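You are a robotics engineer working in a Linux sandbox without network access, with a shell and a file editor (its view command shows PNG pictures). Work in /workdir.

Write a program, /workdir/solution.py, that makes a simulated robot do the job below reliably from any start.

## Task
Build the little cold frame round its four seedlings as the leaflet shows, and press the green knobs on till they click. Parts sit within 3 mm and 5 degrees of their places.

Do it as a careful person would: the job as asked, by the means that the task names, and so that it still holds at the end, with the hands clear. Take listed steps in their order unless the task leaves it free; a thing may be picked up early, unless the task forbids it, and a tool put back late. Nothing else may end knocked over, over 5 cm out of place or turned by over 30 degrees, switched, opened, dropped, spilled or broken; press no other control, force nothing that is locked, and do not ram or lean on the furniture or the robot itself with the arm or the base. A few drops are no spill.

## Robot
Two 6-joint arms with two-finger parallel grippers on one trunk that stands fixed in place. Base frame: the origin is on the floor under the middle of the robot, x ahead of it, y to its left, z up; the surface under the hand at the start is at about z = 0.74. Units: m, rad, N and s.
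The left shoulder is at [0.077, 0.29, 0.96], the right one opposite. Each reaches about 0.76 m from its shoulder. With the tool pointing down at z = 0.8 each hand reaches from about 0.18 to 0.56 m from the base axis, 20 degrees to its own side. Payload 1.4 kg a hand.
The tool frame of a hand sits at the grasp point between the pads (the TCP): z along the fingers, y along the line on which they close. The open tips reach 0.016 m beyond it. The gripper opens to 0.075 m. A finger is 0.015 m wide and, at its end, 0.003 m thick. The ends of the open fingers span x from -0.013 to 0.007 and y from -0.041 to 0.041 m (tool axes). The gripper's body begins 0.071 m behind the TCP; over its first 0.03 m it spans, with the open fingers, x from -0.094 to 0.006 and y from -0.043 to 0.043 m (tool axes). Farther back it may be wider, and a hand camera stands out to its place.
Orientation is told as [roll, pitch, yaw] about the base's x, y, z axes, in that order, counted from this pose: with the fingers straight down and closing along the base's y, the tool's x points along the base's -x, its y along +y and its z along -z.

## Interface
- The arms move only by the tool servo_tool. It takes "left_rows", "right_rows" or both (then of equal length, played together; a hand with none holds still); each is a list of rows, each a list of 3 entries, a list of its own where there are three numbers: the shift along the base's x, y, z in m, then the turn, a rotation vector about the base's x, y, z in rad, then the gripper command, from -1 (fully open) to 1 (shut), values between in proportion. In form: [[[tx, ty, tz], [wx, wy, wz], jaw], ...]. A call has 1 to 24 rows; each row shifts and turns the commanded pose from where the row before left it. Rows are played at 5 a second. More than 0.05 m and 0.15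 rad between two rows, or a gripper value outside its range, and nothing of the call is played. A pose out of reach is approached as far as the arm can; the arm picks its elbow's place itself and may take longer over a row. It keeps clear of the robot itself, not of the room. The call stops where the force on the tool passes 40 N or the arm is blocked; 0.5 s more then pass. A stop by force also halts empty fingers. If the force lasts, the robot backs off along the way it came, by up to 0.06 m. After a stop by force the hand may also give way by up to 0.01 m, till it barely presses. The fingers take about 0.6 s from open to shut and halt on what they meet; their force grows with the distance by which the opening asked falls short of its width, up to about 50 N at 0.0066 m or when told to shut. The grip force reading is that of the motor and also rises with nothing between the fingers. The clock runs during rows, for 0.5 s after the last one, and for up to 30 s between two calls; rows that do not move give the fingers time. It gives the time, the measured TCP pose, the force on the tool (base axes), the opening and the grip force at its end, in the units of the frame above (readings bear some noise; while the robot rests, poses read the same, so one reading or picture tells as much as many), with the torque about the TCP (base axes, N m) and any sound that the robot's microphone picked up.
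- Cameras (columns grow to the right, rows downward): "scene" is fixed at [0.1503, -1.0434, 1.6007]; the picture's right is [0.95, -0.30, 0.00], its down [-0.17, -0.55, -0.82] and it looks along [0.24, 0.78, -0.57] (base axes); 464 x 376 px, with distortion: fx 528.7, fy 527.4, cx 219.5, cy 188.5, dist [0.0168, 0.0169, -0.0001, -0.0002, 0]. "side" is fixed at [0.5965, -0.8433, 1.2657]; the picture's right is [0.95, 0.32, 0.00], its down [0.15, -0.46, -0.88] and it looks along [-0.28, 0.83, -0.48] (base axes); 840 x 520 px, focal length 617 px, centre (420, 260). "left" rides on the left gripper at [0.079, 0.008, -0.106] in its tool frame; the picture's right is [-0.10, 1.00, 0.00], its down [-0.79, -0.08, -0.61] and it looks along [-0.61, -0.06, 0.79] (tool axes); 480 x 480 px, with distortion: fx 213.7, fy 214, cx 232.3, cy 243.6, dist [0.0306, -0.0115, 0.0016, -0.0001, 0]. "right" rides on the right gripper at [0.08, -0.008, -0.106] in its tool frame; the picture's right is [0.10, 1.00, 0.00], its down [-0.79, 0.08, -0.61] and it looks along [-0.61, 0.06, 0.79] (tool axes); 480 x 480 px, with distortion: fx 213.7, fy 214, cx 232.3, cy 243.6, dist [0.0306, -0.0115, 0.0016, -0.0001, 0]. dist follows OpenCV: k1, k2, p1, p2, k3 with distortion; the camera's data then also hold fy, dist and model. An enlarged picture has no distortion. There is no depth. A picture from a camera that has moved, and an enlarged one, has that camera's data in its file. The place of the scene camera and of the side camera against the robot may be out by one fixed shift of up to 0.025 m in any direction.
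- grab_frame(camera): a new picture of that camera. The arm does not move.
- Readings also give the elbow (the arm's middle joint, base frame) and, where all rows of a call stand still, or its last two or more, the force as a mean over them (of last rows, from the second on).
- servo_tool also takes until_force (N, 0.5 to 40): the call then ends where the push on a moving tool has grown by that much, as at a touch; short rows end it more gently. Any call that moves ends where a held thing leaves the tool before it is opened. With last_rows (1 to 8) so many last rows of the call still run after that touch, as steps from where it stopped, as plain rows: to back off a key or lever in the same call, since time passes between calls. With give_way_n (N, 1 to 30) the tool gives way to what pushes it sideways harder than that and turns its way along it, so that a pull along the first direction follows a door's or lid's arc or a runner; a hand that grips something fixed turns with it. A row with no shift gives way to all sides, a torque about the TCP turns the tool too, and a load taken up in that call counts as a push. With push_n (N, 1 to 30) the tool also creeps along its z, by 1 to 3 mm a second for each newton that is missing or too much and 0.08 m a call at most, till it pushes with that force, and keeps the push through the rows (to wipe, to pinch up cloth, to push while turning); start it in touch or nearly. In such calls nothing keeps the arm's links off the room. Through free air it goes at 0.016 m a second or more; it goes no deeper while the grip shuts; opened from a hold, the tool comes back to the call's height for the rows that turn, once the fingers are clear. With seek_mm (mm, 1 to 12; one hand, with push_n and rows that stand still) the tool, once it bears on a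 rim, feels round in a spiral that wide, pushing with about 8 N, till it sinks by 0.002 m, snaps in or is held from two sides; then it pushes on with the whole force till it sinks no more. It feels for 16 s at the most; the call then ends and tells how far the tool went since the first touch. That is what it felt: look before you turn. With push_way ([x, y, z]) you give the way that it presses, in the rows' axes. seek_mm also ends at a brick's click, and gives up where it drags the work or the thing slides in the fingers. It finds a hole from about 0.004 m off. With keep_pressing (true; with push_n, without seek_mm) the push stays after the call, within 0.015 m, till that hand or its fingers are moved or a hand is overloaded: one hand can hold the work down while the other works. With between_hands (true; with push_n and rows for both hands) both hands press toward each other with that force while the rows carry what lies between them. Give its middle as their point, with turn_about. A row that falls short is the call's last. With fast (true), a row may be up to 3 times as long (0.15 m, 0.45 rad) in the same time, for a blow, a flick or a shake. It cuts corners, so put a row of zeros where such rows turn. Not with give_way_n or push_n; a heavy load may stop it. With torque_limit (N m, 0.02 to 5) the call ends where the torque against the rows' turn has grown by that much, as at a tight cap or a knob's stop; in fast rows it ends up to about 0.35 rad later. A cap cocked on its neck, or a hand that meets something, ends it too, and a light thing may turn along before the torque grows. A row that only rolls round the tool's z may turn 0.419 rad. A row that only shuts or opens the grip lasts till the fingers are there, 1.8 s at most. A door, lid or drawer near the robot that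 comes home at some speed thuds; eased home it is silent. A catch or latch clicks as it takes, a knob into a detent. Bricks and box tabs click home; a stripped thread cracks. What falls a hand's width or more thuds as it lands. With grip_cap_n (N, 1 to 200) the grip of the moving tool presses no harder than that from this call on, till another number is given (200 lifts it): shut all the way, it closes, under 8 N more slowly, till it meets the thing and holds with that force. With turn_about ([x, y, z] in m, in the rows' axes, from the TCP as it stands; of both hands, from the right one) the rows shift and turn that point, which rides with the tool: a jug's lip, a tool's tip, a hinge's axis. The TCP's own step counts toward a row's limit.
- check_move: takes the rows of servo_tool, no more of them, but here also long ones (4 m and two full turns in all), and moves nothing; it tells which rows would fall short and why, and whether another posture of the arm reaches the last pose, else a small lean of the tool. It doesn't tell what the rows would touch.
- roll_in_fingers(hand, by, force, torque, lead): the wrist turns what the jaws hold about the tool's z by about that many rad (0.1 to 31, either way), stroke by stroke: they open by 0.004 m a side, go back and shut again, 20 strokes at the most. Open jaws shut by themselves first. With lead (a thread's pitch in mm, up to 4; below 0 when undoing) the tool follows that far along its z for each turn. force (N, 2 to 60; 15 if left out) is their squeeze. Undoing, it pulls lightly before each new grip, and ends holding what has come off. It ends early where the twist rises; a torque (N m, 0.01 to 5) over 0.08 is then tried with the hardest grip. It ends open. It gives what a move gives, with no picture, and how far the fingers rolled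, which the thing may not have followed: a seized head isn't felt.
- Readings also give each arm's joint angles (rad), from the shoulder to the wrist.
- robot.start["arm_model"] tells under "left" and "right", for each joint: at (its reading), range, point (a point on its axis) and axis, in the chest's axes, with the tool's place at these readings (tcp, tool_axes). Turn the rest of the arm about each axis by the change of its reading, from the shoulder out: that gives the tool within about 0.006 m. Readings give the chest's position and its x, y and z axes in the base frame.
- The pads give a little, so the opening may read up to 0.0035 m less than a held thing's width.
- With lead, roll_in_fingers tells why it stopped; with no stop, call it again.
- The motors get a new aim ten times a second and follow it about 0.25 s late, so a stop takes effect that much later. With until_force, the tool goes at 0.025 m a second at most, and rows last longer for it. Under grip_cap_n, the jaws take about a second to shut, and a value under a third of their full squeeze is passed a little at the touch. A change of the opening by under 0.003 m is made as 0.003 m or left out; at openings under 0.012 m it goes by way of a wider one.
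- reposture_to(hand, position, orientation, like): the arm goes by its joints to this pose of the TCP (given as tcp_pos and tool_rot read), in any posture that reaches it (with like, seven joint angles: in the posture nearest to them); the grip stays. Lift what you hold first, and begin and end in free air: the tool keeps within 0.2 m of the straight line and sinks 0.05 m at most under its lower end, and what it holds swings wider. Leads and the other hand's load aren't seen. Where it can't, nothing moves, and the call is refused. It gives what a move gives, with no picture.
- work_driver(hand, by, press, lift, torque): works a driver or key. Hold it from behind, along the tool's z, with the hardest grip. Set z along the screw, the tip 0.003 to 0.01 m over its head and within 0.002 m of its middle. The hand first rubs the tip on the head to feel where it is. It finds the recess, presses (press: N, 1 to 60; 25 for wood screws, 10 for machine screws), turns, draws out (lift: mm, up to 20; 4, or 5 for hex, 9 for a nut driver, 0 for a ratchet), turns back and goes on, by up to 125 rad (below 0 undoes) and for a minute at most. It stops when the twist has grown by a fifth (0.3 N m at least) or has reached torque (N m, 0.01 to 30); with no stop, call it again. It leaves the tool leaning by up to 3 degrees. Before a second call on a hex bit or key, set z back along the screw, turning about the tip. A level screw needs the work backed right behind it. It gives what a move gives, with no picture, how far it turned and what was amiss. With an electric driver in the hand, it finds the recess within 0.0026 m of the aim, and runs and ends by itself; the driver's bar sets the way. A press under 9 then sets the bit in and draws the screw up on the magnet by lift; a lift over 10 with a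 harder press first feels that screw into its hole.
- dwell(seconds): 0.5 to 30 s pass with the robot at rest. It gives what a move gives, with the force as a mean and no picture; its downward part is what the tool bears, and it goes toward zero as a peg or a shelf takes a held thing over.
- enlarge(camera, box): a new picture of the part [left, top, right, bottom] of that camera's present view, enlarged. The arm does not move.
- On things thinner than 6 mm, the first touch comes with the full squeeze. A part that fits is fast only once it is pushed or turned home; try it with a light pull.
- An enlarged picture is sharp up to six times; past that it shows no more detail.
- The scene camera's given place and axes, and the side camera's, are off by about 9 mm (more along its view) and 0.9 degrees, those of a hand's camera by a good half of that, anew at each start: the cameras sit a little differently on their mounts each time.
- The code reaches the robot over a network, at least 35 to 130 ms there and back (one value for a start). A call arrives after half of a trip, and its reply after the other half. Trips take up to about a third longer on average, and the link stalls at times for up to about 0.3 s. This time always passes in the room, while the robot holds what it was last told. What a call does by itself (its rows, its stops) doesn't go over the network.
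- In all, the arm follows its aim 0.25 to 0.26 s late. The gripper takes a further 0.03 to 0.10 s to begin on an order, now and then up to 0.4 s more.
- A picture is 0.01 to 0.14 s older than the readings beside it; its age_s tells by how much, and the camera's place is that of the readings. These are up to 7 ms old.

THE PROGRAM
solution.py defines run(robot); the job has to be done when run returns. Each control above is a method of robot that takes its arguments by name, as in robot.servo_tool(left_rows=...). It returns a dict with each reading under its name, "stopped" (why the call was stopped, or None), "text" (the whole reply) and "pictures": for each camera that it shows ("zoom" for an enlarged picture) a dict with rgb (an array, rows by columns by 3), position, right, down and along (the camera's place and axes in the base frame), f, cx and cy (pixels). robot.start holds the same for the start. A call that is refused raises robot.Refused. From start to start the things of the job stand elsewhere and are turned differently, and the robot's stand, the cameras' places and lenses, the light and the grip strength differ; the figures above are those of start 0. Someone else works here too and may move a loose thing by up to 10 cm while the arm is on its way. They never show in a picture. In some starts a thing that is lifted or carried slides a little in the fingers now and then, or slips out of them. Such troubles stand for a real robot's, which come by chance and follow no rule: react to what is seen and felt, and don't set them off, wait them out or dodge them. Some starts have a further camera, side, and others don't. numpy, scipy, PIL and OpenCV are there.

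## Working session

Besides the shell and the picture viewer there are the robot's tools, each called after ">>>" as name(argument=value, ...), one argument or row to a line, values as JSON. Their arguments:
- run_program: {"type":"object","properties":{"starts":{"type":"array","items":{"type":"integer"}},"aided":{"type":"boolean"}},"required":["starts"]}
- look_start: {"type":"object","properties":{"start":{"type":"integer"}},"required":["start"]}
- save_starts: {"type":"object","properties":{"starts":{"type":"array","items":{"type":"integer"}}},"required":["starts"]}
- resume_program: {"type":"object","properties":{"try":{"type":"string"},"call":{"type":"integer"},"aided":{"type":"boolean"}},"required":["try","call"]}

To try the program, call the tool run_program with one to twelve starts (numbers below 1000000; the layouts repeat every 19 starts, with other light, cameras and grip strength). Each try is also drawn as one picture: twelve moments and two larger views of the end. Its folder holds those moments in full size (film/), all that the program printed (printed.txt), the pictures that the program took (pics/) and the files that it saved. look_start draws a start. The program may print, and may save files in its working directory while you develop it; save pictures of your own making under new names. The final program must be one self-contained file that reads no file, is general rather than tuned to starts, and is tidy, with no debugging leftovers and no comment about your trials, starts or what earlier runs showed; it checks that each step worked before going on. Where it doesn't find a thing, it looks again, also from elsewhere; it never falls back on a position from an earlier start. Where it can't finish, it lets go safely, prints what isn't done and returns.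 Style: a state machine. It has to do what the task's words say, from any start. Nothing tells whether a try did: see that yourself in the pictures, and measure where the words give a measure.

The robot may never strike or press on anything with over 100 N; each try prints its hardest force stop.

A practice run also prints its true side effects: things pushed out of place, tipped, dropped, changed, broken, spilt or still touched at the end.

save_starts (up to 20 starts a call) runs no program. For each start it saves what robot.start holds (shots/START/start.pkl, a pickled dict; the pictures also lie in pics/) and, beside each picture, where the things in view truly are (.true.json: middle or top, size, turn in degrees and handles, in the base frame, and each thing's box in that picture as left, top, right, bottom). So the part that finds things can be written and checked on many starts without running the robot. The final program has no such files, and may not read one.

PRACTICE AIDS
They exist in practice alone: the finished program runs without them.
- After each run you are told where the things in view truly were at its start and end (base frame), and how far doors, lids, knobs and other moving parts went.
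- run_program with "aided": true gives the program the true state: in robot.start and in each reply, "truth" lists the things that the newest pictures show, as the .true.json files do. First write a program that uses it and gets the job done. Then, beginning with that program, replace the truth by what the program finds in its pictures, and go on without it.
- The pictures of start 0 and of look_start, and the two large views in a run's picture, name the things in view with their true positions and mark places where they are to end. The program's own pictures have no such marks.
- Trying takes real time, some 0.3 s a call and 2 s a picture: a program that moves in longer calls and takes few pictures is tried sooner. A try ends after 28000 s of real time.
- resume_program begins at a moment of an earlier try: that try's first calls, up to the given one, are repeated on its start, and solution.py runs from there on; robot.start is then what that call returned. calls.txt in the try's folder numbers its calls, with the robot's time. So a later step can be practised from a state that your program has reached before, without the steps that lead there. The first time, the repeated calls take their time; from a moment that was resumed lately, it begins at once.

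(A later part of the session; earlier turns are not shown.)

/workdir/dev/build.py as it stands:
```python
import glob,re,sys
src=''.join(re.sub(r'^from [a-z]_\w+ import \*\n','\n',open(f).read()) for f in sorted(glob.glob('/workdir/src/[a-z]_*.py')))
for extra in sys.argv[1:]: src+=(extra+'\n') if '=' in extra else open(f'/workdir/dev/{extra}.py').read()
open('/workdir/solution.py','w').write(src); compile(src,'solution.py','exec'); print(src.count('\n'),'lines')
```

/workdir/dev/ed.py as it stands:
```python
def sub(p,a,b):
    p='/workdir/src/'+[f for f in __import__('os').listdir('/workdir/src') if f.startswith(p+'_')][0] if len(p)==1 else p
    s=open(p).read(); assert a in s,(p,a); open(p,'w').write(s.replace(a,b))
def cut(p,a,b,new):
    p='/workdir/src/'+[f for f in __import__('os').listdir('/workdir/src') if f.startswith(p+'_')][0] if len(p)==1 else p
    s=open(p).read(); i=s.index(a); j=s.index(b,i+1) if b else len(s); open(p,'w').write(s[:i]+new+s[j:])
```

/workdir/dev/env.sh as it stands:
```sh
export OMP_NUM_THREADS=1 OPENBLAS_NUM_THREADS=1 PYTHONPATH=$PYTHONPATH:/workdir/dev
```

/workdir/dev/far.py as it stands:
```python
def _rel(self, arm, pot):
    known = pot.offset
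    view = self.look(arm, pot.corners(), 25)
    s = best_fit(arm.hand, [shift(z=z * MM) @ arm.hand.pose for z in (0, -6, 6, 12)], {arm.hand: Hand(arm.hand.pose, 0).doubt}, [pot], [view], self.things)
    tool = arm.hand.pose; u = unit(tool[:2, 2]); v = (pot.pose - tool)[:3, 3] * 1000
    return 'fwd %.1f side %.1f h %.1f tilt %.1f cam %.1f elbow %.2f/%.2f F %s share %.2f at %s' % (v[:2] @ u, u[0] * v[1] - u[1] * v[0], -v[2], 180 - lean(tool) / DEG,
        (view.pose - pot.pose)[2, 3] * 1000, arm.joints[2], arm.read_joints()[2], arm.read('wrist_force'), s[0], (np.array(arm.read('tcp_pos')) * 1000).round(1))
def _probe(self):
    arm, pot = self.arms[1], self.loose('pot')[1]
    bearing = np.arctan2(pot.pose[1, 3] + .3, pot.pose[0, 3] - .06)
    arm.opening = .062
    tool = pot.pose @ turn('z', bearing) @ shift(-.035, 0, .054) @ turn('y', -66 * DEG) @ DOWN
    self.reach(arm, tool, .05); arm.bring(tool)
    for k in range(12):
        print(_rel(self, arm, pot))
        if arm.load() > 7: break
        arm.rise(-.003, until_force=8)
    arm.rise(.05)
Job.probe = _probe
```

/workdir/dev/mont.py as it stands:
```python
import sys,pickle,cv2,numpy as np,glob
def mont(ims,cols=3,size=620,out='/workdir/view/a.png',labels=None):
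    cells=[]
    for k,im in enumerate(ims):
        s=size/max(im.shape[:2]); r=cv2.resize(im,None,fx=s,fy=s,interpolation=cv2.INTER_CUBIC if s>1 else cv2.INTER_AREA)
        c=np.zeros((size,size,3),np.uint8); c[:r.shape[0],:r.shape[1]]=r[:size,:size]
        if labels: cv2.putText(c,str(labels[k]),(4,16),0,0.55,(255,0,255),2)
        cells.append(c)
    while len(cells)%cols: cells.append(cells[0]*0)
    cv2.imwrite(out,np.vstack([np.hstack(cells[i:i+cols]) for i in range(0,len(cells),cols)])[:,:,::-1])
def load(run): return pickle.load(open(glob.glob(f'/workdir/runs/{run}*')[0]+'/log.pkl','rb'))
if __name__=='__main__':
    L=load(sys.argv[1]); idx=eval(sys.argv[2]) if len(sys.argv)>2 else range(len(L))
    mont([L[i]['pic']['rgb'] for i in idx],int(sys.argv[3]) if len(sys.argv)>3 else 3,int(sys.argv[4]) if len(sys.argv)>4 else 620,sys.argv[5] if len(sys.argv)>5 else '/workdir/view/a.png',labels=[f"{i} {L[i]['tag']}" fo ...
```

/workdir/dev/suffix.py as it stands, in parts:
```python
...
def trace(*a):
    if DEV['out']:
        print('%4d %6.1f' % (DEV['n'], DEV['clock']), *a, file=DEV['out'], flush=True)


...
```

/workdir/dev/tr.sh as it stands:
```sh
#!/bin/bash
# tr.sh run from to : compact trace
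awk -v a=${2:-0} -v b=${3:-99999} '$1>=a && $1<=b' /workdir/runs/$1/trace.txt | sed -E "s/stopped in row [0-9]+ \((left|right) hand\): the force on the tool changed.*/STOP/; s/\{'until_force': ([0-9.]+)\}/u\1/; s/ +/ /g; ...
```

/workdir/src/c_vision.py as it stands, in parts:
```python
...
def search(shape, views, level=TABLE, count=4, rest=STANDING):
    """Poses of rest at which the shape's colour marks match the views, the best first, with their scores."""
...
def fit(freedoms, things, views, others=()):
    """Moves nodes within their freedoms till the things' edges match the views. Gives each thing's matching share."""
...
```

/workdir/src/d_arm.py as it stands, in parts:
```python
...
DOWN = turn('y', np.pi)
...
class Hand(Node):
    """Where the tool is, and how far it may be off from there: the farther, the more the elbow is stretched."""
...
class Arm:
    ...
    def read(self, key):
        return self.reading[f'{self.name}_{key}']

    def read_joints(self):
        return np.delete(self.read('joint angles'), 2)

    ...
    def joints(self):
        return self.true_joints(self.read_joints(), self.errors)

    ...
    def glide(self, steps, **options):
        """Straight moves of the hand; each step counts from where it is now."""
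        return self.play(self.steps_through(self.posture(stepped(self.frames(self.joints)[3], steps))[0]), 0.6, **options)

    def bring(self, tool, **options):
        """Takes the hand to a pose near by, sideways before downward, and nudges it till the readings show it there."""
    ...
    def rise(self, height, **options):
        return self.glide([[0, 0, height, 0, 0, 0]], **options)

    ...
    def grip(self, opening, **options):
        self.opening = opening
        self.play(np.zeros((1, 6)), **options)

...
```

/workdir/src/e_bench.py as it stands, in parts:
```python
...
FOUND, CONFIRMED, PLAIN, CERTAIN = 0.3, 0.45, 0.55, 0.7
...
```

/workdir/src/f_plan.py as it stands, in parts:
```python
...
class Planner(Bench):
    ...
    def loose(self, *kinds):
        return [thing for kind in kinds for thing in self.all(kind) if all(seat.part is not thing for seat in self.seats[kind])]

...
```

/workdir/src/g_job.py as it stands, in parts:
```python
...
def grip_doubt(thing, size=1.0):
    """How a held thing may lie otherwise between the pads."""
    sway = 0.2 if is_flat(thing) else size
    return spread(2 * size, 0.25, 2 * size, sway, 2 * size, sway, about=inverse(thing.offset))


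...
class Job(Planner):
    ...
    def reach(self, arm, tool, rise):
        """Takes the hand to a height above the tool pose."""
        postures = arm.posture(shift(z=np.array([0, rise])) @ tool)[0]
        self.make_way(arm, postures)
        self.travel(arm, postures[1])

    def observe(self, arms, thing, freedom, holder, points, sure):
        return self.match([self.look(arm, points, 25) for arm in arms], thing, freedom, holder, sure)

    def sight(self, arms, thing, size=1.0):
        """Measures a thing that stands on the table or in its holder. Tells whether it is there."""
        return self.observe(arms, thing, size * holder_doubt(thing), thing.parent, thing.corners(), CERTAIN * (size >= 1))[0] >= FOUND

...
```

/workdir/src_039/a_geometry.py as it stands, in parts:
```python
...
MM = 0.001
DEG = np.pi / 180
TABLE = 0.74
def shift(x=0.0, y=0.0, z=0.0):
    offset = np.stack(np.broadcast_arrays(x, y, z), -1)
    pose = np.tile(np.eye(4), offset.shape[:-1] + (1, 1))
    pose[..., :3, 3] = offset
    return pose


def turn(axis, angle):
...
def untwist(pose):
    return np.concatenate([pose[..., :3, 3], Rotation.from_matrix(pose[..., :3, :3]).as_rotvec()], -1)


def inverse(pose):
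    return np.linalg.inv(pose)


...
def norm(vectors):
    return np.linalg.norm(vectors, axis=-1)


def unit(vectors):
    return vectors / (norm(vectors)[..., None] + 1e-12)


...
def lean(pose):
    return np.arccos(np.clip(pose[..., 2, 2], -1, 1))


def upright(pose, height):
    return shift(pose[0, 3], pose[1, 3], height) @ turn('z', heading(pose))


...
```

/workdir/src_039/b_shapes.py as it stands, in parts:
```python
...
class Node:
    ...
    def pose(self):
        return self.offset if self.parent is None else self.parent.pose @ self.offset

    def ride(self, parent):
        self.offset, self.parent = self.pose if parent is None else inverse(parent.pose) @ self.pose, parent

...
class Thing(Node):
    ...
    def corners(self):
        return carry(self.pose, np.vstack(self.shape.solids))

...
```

>>> resume_program(
  try="043_start91",
  call=153,
)

```text
start 91: the program ran to its end; ended at 256 s after 6 calls; force stops 0; side effects: none; picture: runs/045_start91/film.png
truly, at the start (base frame, m): frame base middle [0.434, 0.161, 0.751], turned -83.0 degrees; potted seedling middle [0.752, -0.027, 0.776], turned -171.0 degrees; potted seedling middle [0.453, -0.103, 0.776], turned -23.0 degrees; potted seedling middle [0.427, -0.193, 0.776], turned -155.0 degrees; potted seedling middle [0.391, -0.326, 0.776], turned 97.0 degrees; corner post middle [0.543, -0.02, 0.814], turned 175.0 degrees; corner post middle [0.538, -0.076, 0.814], turned 85.0 degrees; corner post middle [0.534, -0.132, 0.814], turned 175.0 degrees; corner post middle [0.529, -0.187, 0.814], turned 85.0 degrees; short pane middle [0.496, 0.446, 0.791], turned -81.0 degrees; short pane middle [0.536, 0.452, 0.791], turned -81.0 degrees; long pane middle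 [0.575, 0.459, 0.791], turned -81.0 degrees; long pane middle [0.615, 0.465, 0.791], turned -81.0 degrees; top frame middle [0.355, 0.484, 0.748], turned -93.0 degrees; frame lid middle [0.317, -0.03, 0.755], turned -91.0 degrees; frame lid middle [0.302, -0.171, 0.755], turned -82.0 degrees
truly, at the end (base frame, m): frame base middle [0.434, 0.161, 0.751], turned -83.0 degrees; potted seedling middle [0.752, -0.027, 0.776], turned -171.0 degrees; potted seedling middle [0.453, -0.103, 0.776], turned -23.0 degrees; potted seedling middle [0.41, 0.115, 0.788], turned -89.0 degrees; potted seedling middle [0.469, 0.124, 0.788], turned 89.0 degrees; corner post middle [0.543, -0.02, 0.814], turned 175.0 degrees; corner post middle [0.538, -0.076, 0.814], turned 85.0 degrees; corner post middle [0.534, -0.132, 0.814], turned 175.0 degrees; corner post middle [0.529, -0.187, 0.814], turned 85.0 degrees; short pane middle [0.496, 0.446, 0.791], turned -81.0 degrees; short pane middle [0.536, 0.452, 0.791], turned -81.0 degrees; long pane middle [0.575, 0.459, 0.791], turned -81.0 degrees; long pane middle [0.615, 0.465, 0.791], turned -81.0 degrees; top frame middle [0.355, 0.484, 0.748], turned -93.0 degrees; frame lid middle [0.317, -0.03, 0.755], turned -91.0 degrees; frame lid middle [0.302, -0.171, 0.755], turned -82.0 degrees
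Traceback (most recent call last):
  File "solution.py", line 2472, in _probe
    print(_rel(self, arm, pot))
          ~~~~^^^^^^^^^^^^^^^^
  File "solution.py", line 2461, in _rel
    s = best_fit(arm.hand, [shift(z=z * MM) @ arm.hand.pose for z in (0, -6, 6, 12)], {arm.hand: Hand(arm.hand.pose, 0).doubt}, [pot], [view], self.things)
  File "solution.py", line 2370, in logged_best
    shares = plain_best(node, starts, freedoms, things, views, others, *a)
  File "solution.py", line 650, in best_fit
    trials.append((moved[0] + moved[1:].max(initial=0) - handicap * bool(trials), shares, [other.offset for other in known]))
                   ~~~~~^^^
IndexError: index 0 is out of bounds for axis 0 with size 0
done {'pot': 2, 'post': 0, 'short pane': 0, 'long pane': 0, 'frame': 0, 'knob': 0, 'lid': 0} real 7 cpu 2
```

```bash
cd /workdir/dev; . ./env.sh; python - <<'EOF'
from ed import *
cut('/workdir/dev/far.py', "    s = best_fit", "    tool = arm.hand.pose; u", "    for _ in range(2): s = fit({arm.hand: Hand(arm.hand.pose, 0).doubt * (1, 1, 1, .2, .2, .2)}, [pot], [view], self.things)\n")
EOF
python build.py suffix far "RESUME='/workdir/runs/043_start91/snaps/153.pkl'" "AT='probe'"
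```

```text
2478 lines
```

>>> resume_program(
  try="043_start91",
  call=153,
)

```text
start 91: the program ran to its end; ended at 263 s after 19 calls; force stops 0; side effects: none; picture: runs/046_start91/film.png
truly, at the start (base frame, m): frame base middle [0.434, 0.161, 0.751], turned -83.0 degrees; potted seedling middle [0.752, -0.027, 0.776], turned -171.0 degrees; potted seedling middle [0.453, -0.103, 0.776], turned -23.0 degrees; potted seedling middle [0.427, -0.193, 0.776], turned -155.0 degrees; potted seedling middle [0.391, -0.326, 0.776], turned 97.0 degrees; corner post middle [0.543, -0.02, 0.814], turned 175.0 degrees; corner post middle [0.538, -0.076, 0.814], turned 85.0 degrees; corner post middle [0.534, -0.132, 0.814], turned 175.0 degrees; corner post middle [0.529, -0.187, 0.814], turned 85.0 degrees; short pane middle [0.496, 0.446, 0.791], turned -81.0 degrees; short pane middle [0.536, 0.452, 0.791], turned -81.0 degrees; long pane middle [0.575, 0.459, 0.791], turned -81.0 degrees; long pane middle [0.615, 0.465, 0.791], turned -81.0 degrees; top frame middle [0.355, 0.484, 0.748], turned -93.0 degrees; frame lid middle [0.317, -0.03, 0.755], turned -91.0 degrees; frame lid middle [0.302, -0.171, 0.755], turned -82.0 degrees
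truly, at the end (base frame, m): frame base middle [0.434, 0.161, 0.751], turned -83.0 degrees; potted seedling middle [0.752, -0.027, 0.776], turned -171.0 degrees; potted seedling middle [0.453, -0.103, 0.776], turned -23.0 degrees; potted seedling middle [0.41, 0.115, 0.788], turned -89.0 degrees; potted seedling middle [0.469, 0.124, 0.788], turned 89.0 degrees; corner post middle [0.543, -0.02, 0.814], turned 175.0 degrees; corner post middle [0.538, -0.076, 0.814], turned 85.0 degrees; corner post middle [0.534, -0.132, 0.814], turned 175.0 degrees; corner post middle [0.529, -0.187, 0.814], turned 85.0 degrees; short pane middle [0.496, 0.446, 0.791], turned -81.0 degrees; short pane middle [0.536, 0.452, 0.791], turned -81.0 degrees; long pane middle [0.575, 0.459, 0.791], turned -81.0 degrees; long pane middle [0.615, 0.465, 0.791], turned -81.0 degrees; top frame middle [0.355, 0.484, 0.748], turned -93.0 degrees; frame lid middle [0.317, -0.03, 0.755], turned -91.0 degrees; frame lid middle [0.302, -0.171, 0.755], turned -82.0 degrees
fwd 34.0 side 2.0 h 54.1 tilt 65.8 cam 21.9 elbow 0.91/1.01 F [-0.1, -0.1, 0.7] share 0.68 at [717.  -37.4 810. ]
fwd 34.5 side 2.0 h 51.1 tilt 65.8 cam 18.7 elbow 0.91/1.01 F [-1.6, -0.7, 1.4] share 0.71 at [716.8 -37.2 806.8]
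fwd 34.7 side 2.0 h 48.6 tilt 65.9 cam 16.1 elbow 0.91/1.01 F [-0.2, 0.3, 0.3] share 0.73 at [716.6 -37.1 804.1]
fwd 34.8 side 2.0 h 44.3 tilt 65.5 cam 12.8 elbow 0.90/1.00 F [-3.3, -1.2, 1.7] share 0.79 at [716.2 -37.  800.2]
fwd 34.7 side 2.0 h 42.1 tilt 65.4 cam 10.7 elbow 0.90/1.00 F [-2.7, -1.0, 0.2] share 0.84 at [716.6 -37.1 797.8]
fwd 34.1 side 1.9 h 42.3 tilt 65.5 cam 10.8 elbow 0.90/1.00 F [-0.5, 0.0, 5.3] share 0.86 at [717.  -36.9 797.3]
fwd 34.2 side 1.9 h 42.3 tilt 65.6 cam 10.5 elbow 0.90/0.99 F [-6.0, -3.2, 9.2] share 0.84 at [716.6 -36.9 795.9]
done {'pot': 2, 'post': 0, 'short pane': 0, 'long pane': 0, 'frame': 0, 'knob': 0, 'lid': 0} real 15 cpu 3
```

```bash
cd /workdir/dev; . ./env.sh; cat > far.py <<'EOF'
def _rel(self, arm, pot):
    self.sight([arm], pot)
    tool = arm.hand.pose; u = unit(tool[:2, 2]); v = (pot.pose - tool)[:3, 3] * 1000
    return 'fwd %.1f side %.1f h %.1f tilt %.1f elbow %.2f/%.2f w %.1f F %s' % (v[:2] @ u, u[0] * v[1] - u[1] * v[0], -v[2], 180 - lean(tool) / DEG,
        arm.joints[2], arm.read_joints()[2], arm.read('width') * 1000, arm.read('wrist_force'))
def _probe(self):
    arm, pot = self.arms[1], self.loose('pot')[1]
    bearing = np.arctan2(pot.pose[1, 3] + .3, pot.pose[0, 3] - .06)
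    arm.opening = .062
    for k, (t, fwd, h) in enumerate(TESTS):
        g = turn('z', bearing) @ shift(-fwd * MM, 0, h * MM) @ turn('y', -t * DEG) @ DOWN
        tool = lambda: shift(*pot.pose[:3, 3]) @ g
        if not k: self.reach(arm, tool(), .05)
        for _ in range(3):
            self.sight([arm], pot)
            if norm((tool() - arm.hand.pose)[:3, 3]) < .0012: break
            arm.bring(tool(), until_force=12)
        print((t, fwd, h), _rel(self, arm, pot))
        a = np.array(arm.read('tcp_pos')); arm.grip(0.0, grip_cap_n=10)
        print('    w', arm.read('width'), 'moved', (np.array(arm.read('tcp_pos')) - a) * 1000)
        if arm.read('width') < .03: break
        pot.ride(arm.hand); arm.held = pot; before = pot.offset
        arm.rise(.04)
        back = [0, 0, 0] if k else [-.04 * np.cos(bearing), -.04 * np.sin(bearing), 0]
        arm.glide([[-.05, .03, .02, 0, 0, 0], [*back, 0, 0, 0]])
        s = self.observe([arm], pot, grip_doubt(pot), None, pot.corners(), CERTAIN)
        print('    w', arm.read('width'), 'in hand', untwist(inverse(before) @ pot.offset) * (1000, 1000, 1000, 57, 57, 57), s[0].round(2))
        if arm.read('width') < .03: break
        arm.rise(TABLE - pot.corners()[:, 2].min() - .001, until_force=8)
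        arm.grip(.062); arm.held = None; pot.ride(None); pot.offset = upright(pot.pose, TABLE)
        arm.rise(.015)
    arm.grip(.062); arm.rise(.05)
Job.probe = _probe
EOF
python build.py suffix far "TESTS=[(66,12,46),(66,14,46),(66,16,46),(66,18,46),(66,20,46),(66,22,46)]" "RESUME='/workdir/runs/043_start91/snaps/153.pkl'" "AT='probe'"
```

```text
2493 lines
```

>>> resume_program(
  try="043_start91",
  call=153,
)

```text
start 91: the program ran to its end; ended at 337 s after 71 calls; force stops 0; side effects: frame post is still touched; picture: runs/047_start91/film.png
truly, at the start (base frame, m): frame base middle [0.434, 0.161, 0.751], turned -83.0 degrees; potted seedling middle [0.752, -0.027, 0.776], turned -171.0 degrees; potted seedling middle [0.453, -0.103, 0.776], turned -23.0 degrees; potted seedling middle [0.427, -0.193, 0.776], turned -155.0 degrees; potted seedling middle [0.391, -0.326, 0.776], turned 97.0 degrees; corner post middle [0.543, -0.02, 0.814], turned 175.0 degrees; corner post middle [0.538, -0.076, 0.814], turned 85.0 degrees; corner post middle [0.534, -0.132, 0.814], turned 175.0 degrees; corner post middle [0.529, -0.187, 0.814], turned 85.0 degrees; short pane middle [0.496, 0.446, 0.791], turned -81.0 degrees; short pane middle [0.536, 0.452, 0.791], turned -81.0 degrees; long pane middle [0.575, 0.459, 0.791], turned -81.0 degrees; long pane middle [0.615, 0.465, 0.791], turned -81.0 degrees; top frame middle [0.355, 0.484, 0.748], turned -93.0 degrees; frame lid middle [0.317, -0.03, 0.755], turned -91.0 degrees; frame lid middle [0.302, -0.171, 0.755], turned -82.0 degrees
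truly, at the end (base frame, m): frame base middle [0.434, 0.161, 0.751], turned -83.0 degrees; potted seedling middle [0.71, -0.053, 0.776], turned -162.0 degrees; potted seedling middle [0.453, -0.103, 0.776], turned -23.0 degrees; potted seedling middle [0.41, 0.115, 0.788], turned -89.0 degrees; potted seedling middle [0.469, 0.124, 0.788], turned 89.0 degrees; corner post middle [0.548, -0.019, 0.814], turned 172.0 degrees; corner post middle [0.54, -0.075, 0.814], turned 82.0 degrees; corner post middle [0.53, -0.131, 0.814], turned 172.0 degrees; corner post middle [0.523, -0.185, 0.814], turned 81.0 degrees; short pane middle [0.496, 0.446, 0.791], turned -81.0 degrees; short pane middle [0.536, 0.452, 0.791], turned -81.0 degrees; long pane middle [0.575, 0.459, 0.791], turned -81.0 degrees; long pane middle [0.615, 0.465, 0.791], turned -81.0 degrees; top frame middle [0.355, 0.484, 0.748], turned -93.0 degrees; frame lid middle [0.317, -0.03, 0.755], turned -91.0 degrees; frame lid middle [0.302, -0.171, 0.755], turned -82.0 degrees
(66, 12, 46) fwd 12.0 side 0.0 h 45.3 tilt 66.0 elbow 0.55/0.66 w 62.4 F [2.6, 1.5, -0.9]
    w 0.0447 moved [-0.2 -0.7 -0.5]
    w 0.0447 in hand [ 1.81  0.28  5.52  0.43 -1.11 -0.82] 0.72
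(66, 14, 46) fwd 12.2 side -1.1 h 65.6 tilt 66.4 elbow 1.10/1.17 w 61.6 F [3.1, 1.4, 2.8]
    w 0.0304 moved [-1.4 -1.  -0.6]
    w 0.0304 in hand [ 0.32  0.04  0.3   0.59 -1.77  0.14] 0.7
(66, 16, 46) fwd 14.1 side -1.3 h 66.3 tilt 66.4 elbow 1.16/1.23 w 62.5 F [2.3, 1.7, 0.6]
    w 0.0303 moved [-1.3 -0.8 -0.4]
    w 0.0303 in hand [ 0.43  0.71  0.83 -0.04 -2.17  2.98] 0.71
(66, 18, 46) fwd 17.0 side -2.0 h 65.4 tilt 66.5 elbow 1.20/1.27 w 62.2 F [1.1, 0.9, 3.1]
    w 0.0303 moved [-0.2 -1.5 -0.3]
    w 0.0303 in hand [-0.26  0.88 -0.18  0.38 -0.17  1.14] 0.71
(66, 20, 46) fwd 18.9 side -0.6 h 66.4 tilt 66.8 elbow 1.25/1.32 w 62.2 F [0.3, 1.0, 4.6]
    w 0.0 moved [-2.5 -0.2 -1.5]
done {'pot': 2, 'post': 0, 'short pane': 0, 'long pane': 0, 'frame': 0, 'knob': 0, 'lid': 0} real 175 cpu 8
```

```bash
cd /workdir/dev; . ./env.sh; W=130 bash tr.sh 047_start91 153 172; ks=$(awk '$3=="fit" && $5!="sight"{print $4-1, $4; exit}' ../runs/047_start91/trace.txt); python - $ks <<'EOF'
import sys,cv2
from mont import mont
mont([cv2.imread('/workdir/runs/047_start91/fits/%04d.jpg'%int(k))[...,::-1] for k in sys.argv[1:]],2,560)
EOF
```

```text
155 fit 1 sight pot [0.77] hand 4.4/0.4 pot 1.8/0.0
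156 r 3 rows u12 at [740.9, -23.6, 805.4] F [2.9, 0.7, -0.4] w 62.4 g 0.0 
157 r 1 rows u12 at [742.0, -23.5, 806.6] F [-3.2, -1.4, 1.4] w 62.4 g 0.1 
158 r 1 rows u12 at [742.5, -22.1, 806.9] F [-4.4, -2.3, 1.2] w 62.4 g 0.0 
159 r 1 rows u12 at [741.1, -23.4, 803.6] F [3.1, 1.3, 2.6] w 62.4 g 0.0 
160 fit 2 sight pot [0.84] hand 6.9/0.9 pot 1.0/0.0
161 r 1 rows u12 at [740.2, -24.7, 803.4] F [-1.4, -0.5, -0.3] w 62.4 g 0.2 
162 r 1 rows u12 at [740.7, -23.9, 806.0] F [-2.5, -0.7, 1.3] w 62.4 g 0.0 
163 r 1 rows u12 at [741.4, -23.9, 807.5] F [2.6, 1.5, -0.9] w 62.4 g 0.0 
164 fit 3 sight pot [0.76] hand 5.5/0.7 pot 0.8/0.0
165 fit 4 sight pot [0.84] hand 0.0/0.0 pot 0.0/0.0
166 r 1 rows {'grip_cap_n': 10} at [741.2, -24.6, 807.0] F [1.9, 0.4, -0.2] w 44.7 g 7.4 
169 fit 5 _probe pot [0.72] pot 5.8/1.5
170 r 2 rows u8 at [700.4, -39.6, 821.1] F [-1.0, -0.8, 3.7] w 44.7 g 6.8 STOP
171 r 1 rows {} at [701.2, -39.4, 821.4] F [-3.4, -1.4, 1.2] w 61.6 g 0.1 
```

View /workdir/view/a.png

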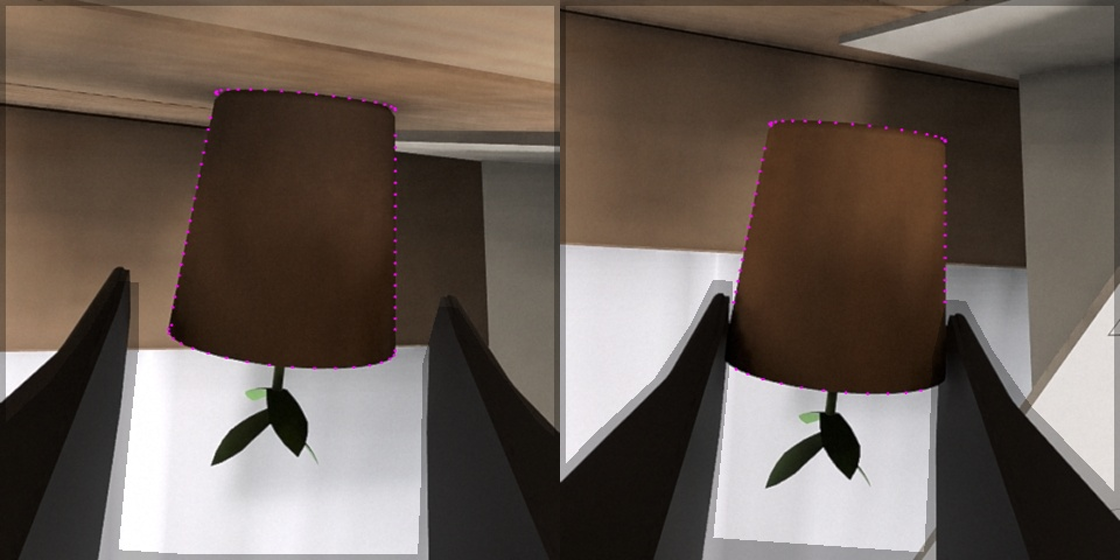

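```bash
cd /workdir/dev; . ./env.sh; python - <<'EOF'
from ed import *
f='/workdir/dev/far.py'
sub(f,"back = [0, 0, 0] if k else [-.04 * np.cos(bearing), -.04 * np.sin(bearing), 0]","back = [0, 0, 0]")
sub(f,"a = np.array(arm.read('tcp_pos')); arm.grip","off = inverse(arm.hand.pose) @ pot.pose; a = np.array(arm.read('tcp_pos')); arm.grip")
sub(f,"pot.ride(arm.hand); arm.held","pot.parent, pot.offset = arm.hand, off; arm.held")
sub(f,"- .001, until_force=8","+ .004, until_force=8")
EOF
python build.py suffix far "TESTS=[(66,14,46),(66,12,51),(66,16,46),(66,14,50),(66,18,46),(66,16,50),(66,20,46),(66,22,46)]" "RESUME='/workdir/runs/043_start91/snaps/153.pkl'" "AT='probe'"
```

```text
2493 lines
```

>>> resume_program(
  try="043_start91",
  call=153,
)

```text
start 91: the program ran to its end; ended at 391 s after 143 calls; force stops 0; side effects: none; picture: runs/048_start91/film.png
truly, at the start (base frame, m): frame base middle [0.434, 0.161, 0.751], turned -83.0 degrees; potted seedling middle [0.752, -0.027, 0.776], turned -171.0 degrees; potted seedling middle [0.453, -0.103, 0.776], turned -23.0 degrees; potted seedling middle [0.427, -0.193, 0.776], turned -155.0 degrees; potted seedling middle [0.391, -0.326, 0.776], turned 97.0 degrees; corner post middle [0.543, -0.02, 0.814], turned 175.0 degrees; corner post middle [0.538, -0.076, 0.814], turned 85.0 degrees; corner post middle [0.534, -0.132, 0.814], turned 175.0 degrees; corner post middle [0.529, -0.187, 0.814], turned 85.0 degrees; short pane middle [0.496, 0.446, 0.791], turned -81.0 degrees; short pane middle [0.536, 0.452, 0.791], turned -81.0 degrees; long pane middle [0.575, 0.459, 0.791], turned -81.0 degrees; long pane middle [0.615, 0.465, 0.791], turned -81.0 degrees; top frame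 middle [0.355, 0.484, 0.748], turned -93.0 degrees; frame lid middle [0.317, -0.03, 0.755], turned -91.0 degrees; frame lid middle [0.302, -0.171, 0.755], turned -82.0 degrees
truly, at the end (base frame, m): frame base middle [0.434, 0.161, 0.751], turned -83.0 degrees; potted seedling middle [0.799, -0.03, 0.762], turned 150.0 degrees; potted seedling middle [0.453, -0.103, 0.776], turned -23.0 degrees; potted seedling middle [0.41, 0.115, 0.788], turned -89.0 degrees; potted seedling middle [0.469, 0.124, 0.788], turned 89.0 degrees; corner post middle [0.543, -0.02, 0.814], turned 175.0 degrees; corner post middle [0.538, -0.076, 0.814], turned 86.0 degrees; corner post middle [0.534, -0.132, 0.814], turned 175.0 degrees; corner post middle [0.529, -0.187, 0.814], turned 85.0 degrees; short pane middle [0.496, 0.446, 0.791], turned -81.0 degrees; short pane middle [0.536, 0.452, 0.791], turned -81.0 degrees; long pane middle [0.575, 0.459, 0.791], turned -81.0 degrees; long pane middle [0.615, 0.465, 0.791], turned -81.0 degrees; top frame middle [0.355, 0.484, 0.748], turned -93.0 degrees; frame lid middle [0.317, -0.03, 0.755], turned -91.0 degrees; frame lid middle [0.302, -0.171, 0.755], turned -82.0 degrees
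(66, 14, 46) fwd 12.8 side -0.3 h 47.4 tilt 66.3 elbow 0.59/0.70 w 62.4 F [-2.9, -1.1, -0.8]
    w 0.0442 moved [0.9 1.4 3.5]
    w 0.0442 in hand [ 2.45 -2.06  4.02 -3.36 -2.17  0.84] 0.76
(66, 12, 51) fwd 12.2 side 0.3 h 50.7 tilt 66.3 elbow 0.57/0.68 w 62.2 F [-1.5, -0.3, 1.4]
    w 0.0442 moved [ 0.5 -0.4  0.4]
    w 0.0442 in hand [ 1.21  0.52  3.37  0.62 -0.43 -0.64] 0.64
(66, 16, 46) fwd 16.0 side -1.9 h 45.2 tilt 66.3 elbow 0.65/0.76 w 62.2 F [-2.4, -1.0, 1.3]
    w 0.0444 moved [0.5 0.2 0.9]
    w 0.0444 in hand [ 0.18  1.26 -0.14 -0.59 -1.55  3.96] 0.72
(66, 14, 50) fwd 14.0 side 0.8 h 49.8 tilt 66.1 elbow 0.64/0.76 w 62.2 F [2.5, 1.3, -1.0]
    w 0.0442 moved [-0.1 -0.4 -0.2]
    w 0.0442 in hand [ 0.52 -0.86  0.04 -0.28  0.2  -1.59] 0.74
(66, 18, 46) fwd 17.2 side 0.1 h 46.9 tilt 66.1 elbow 0.69/0.81 w 62.2 F [-3.1, -0.4, 0.5]
    w 0.0444 moved [-1.2 -0.6 -1.6]
    w 0.0444 in hand [ 1.41  0.3   2.42  0.07 -0.54 -0.2 ] 0.76
(66, 16, 50) fwd 15.6 side -0.2 h 50.3 tilt 66.1 elbow 0.72/0.83 w 62.4 F [0.2, 0.9, 0.9]
    w 0.0439 moved [-0.7 -0.3 -1.7]
    w 0.0439 in hand [ 2.35 -2.36 -0.12 -3.6  -2.01  1.09] 0.69
(66, 20, 46) fwd 20.5 side 0.7 h 45.3 tilt 65.9 elbow 0.79/0.91 w 61.9 F [1.3, 0.6, 0.0]
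    w 0.0439 moved [ 0.1  1.1 -0.6]
    w 0.0439 in hand [ 0.3  -0.49  1.03  0.23 -0.5  -1.12] 0.74
(66, 22, 46) fwd 21.8 side -0.6 h 45.2 tilt 66.1 elbow 0.85/0.95 w 61.9 F [0.9, -0.3, 0.4]
    w 0.0 moved [-0.5  0.  -0.5]
done {'pot': 2, 'post': 0, 'short pane': 0, 'long pane': 0, 'frame': 0, 'knob': 0, 'lid': 0} real 128 cpu 8
```

```bash
cd /workdir/dev; . ./env.sh; cat > w12.py <<'EOF'
import glob,re,numpy as np
np.set_printoptions(precision=2,suppress=True,linewidth=170)
rows=[]
at=lambda m:np.array(eval(re.search(r'at (\[.*?\])',m).group(1)))
for d in sorted(glob.glob('/workdir/runs/03[3-9]*')+glob.glob('/workdir/runs/04*')):
    try: G={int(l.split()[0]):np.array(l.split()[3:],float) for l in open(d+'/glides.txt')}
    except: continue
    L=[l for l in open(d+'/trace.txt') if ' rows ' in l]
    for p,l in zip(L,L[1:]):
        if 'grip_cap' in l and int(p.split()[0]) in G:
            g=G[int(p.split()[0])]; a=at(l); side=1 if l.split()[2]=='r' else -1
            rows.append([np.hypot(a[0]-60,a[1]+300*side),*(a-at(p)),*(g[:3]-g[6:9]),*g[:3],"10}" in l])
r=np.array(rows)
for lo,hi in ((0,400),(400,500),(500,600),(600,660),(660,700),(700,800)):
    s=r[(r[:,0]>=lo)&(r[:,0]<hi)&(r[:,-1]>0)]
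    print(lo,hi,len(s),'sd',s[:,1:4].std(0),'max',abs(s[:,1:4]).max(0),'corr z with shortfall %.2f with last step %.2f'%(np.corrcoef(s[:,3],s[:,6])[0,1],np.corrcoef(s[:,3],s[:,9])[0,1]))
print(r[(r[:,0]>700)&(abs(r[:,3])>1.4)][:,:-1])
EOF
python w12.py
```

```text
0 400 95 sd [0.67 0.67 0.47] max [2.3 1.8 1.7] corr z with shortfall 0.24 with last step 0.37
400 500 45 sd [0.72 0.63 0.67] max [1.8 1.6 1.9] corr z with shortfall 0.13 with last step -0.03
500 600 47 sd [0.8  0.66 1.19] max [2.1 2.  2.9] corr z with shortfall 0.11 with last step 0.25
600 660 32 sd [0.96 0.68 1.67] max [2.7 1.4 4.7] corr z with shortfall 0.10 with last step 0.04
660 700 13 sd [1.46 0.83 1.09] max [2.8 1.5 2.5] corr z with shortfall 0.61 with last step 0.61
700 800 15 sd [1.15 0.83 2.69] max [3.8 1.9 7.7] corr z with shortfall -0.07 with last step 0.31
[[744.73   3.8    1.9    7.7   -0.21  -1.02  -1.21   0.79   1.06   0.44]
 [708.9   -1.1   -1.3   -3.9   -1.3   -1.2   -1.71   0.94  -0.02   0.4 ]
 [731.19   1.1    0.5    4.2    0.    -0.09  -0.62   1.68   1.2    4.98]
 [733.29   0.9    1.4    3.5   -0.13  -0.85  -1.76   1.21   0.39   1.92]
 [724.22  -1.2   -0.6   -1.6   -1.24   0.03  -2.43   0.6   -0.06   0.92]
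 [722.77  -0.7   -0.3   -1.7   -0.51   0.17  -0.28   0.23  -1.03  -0.98]]
```

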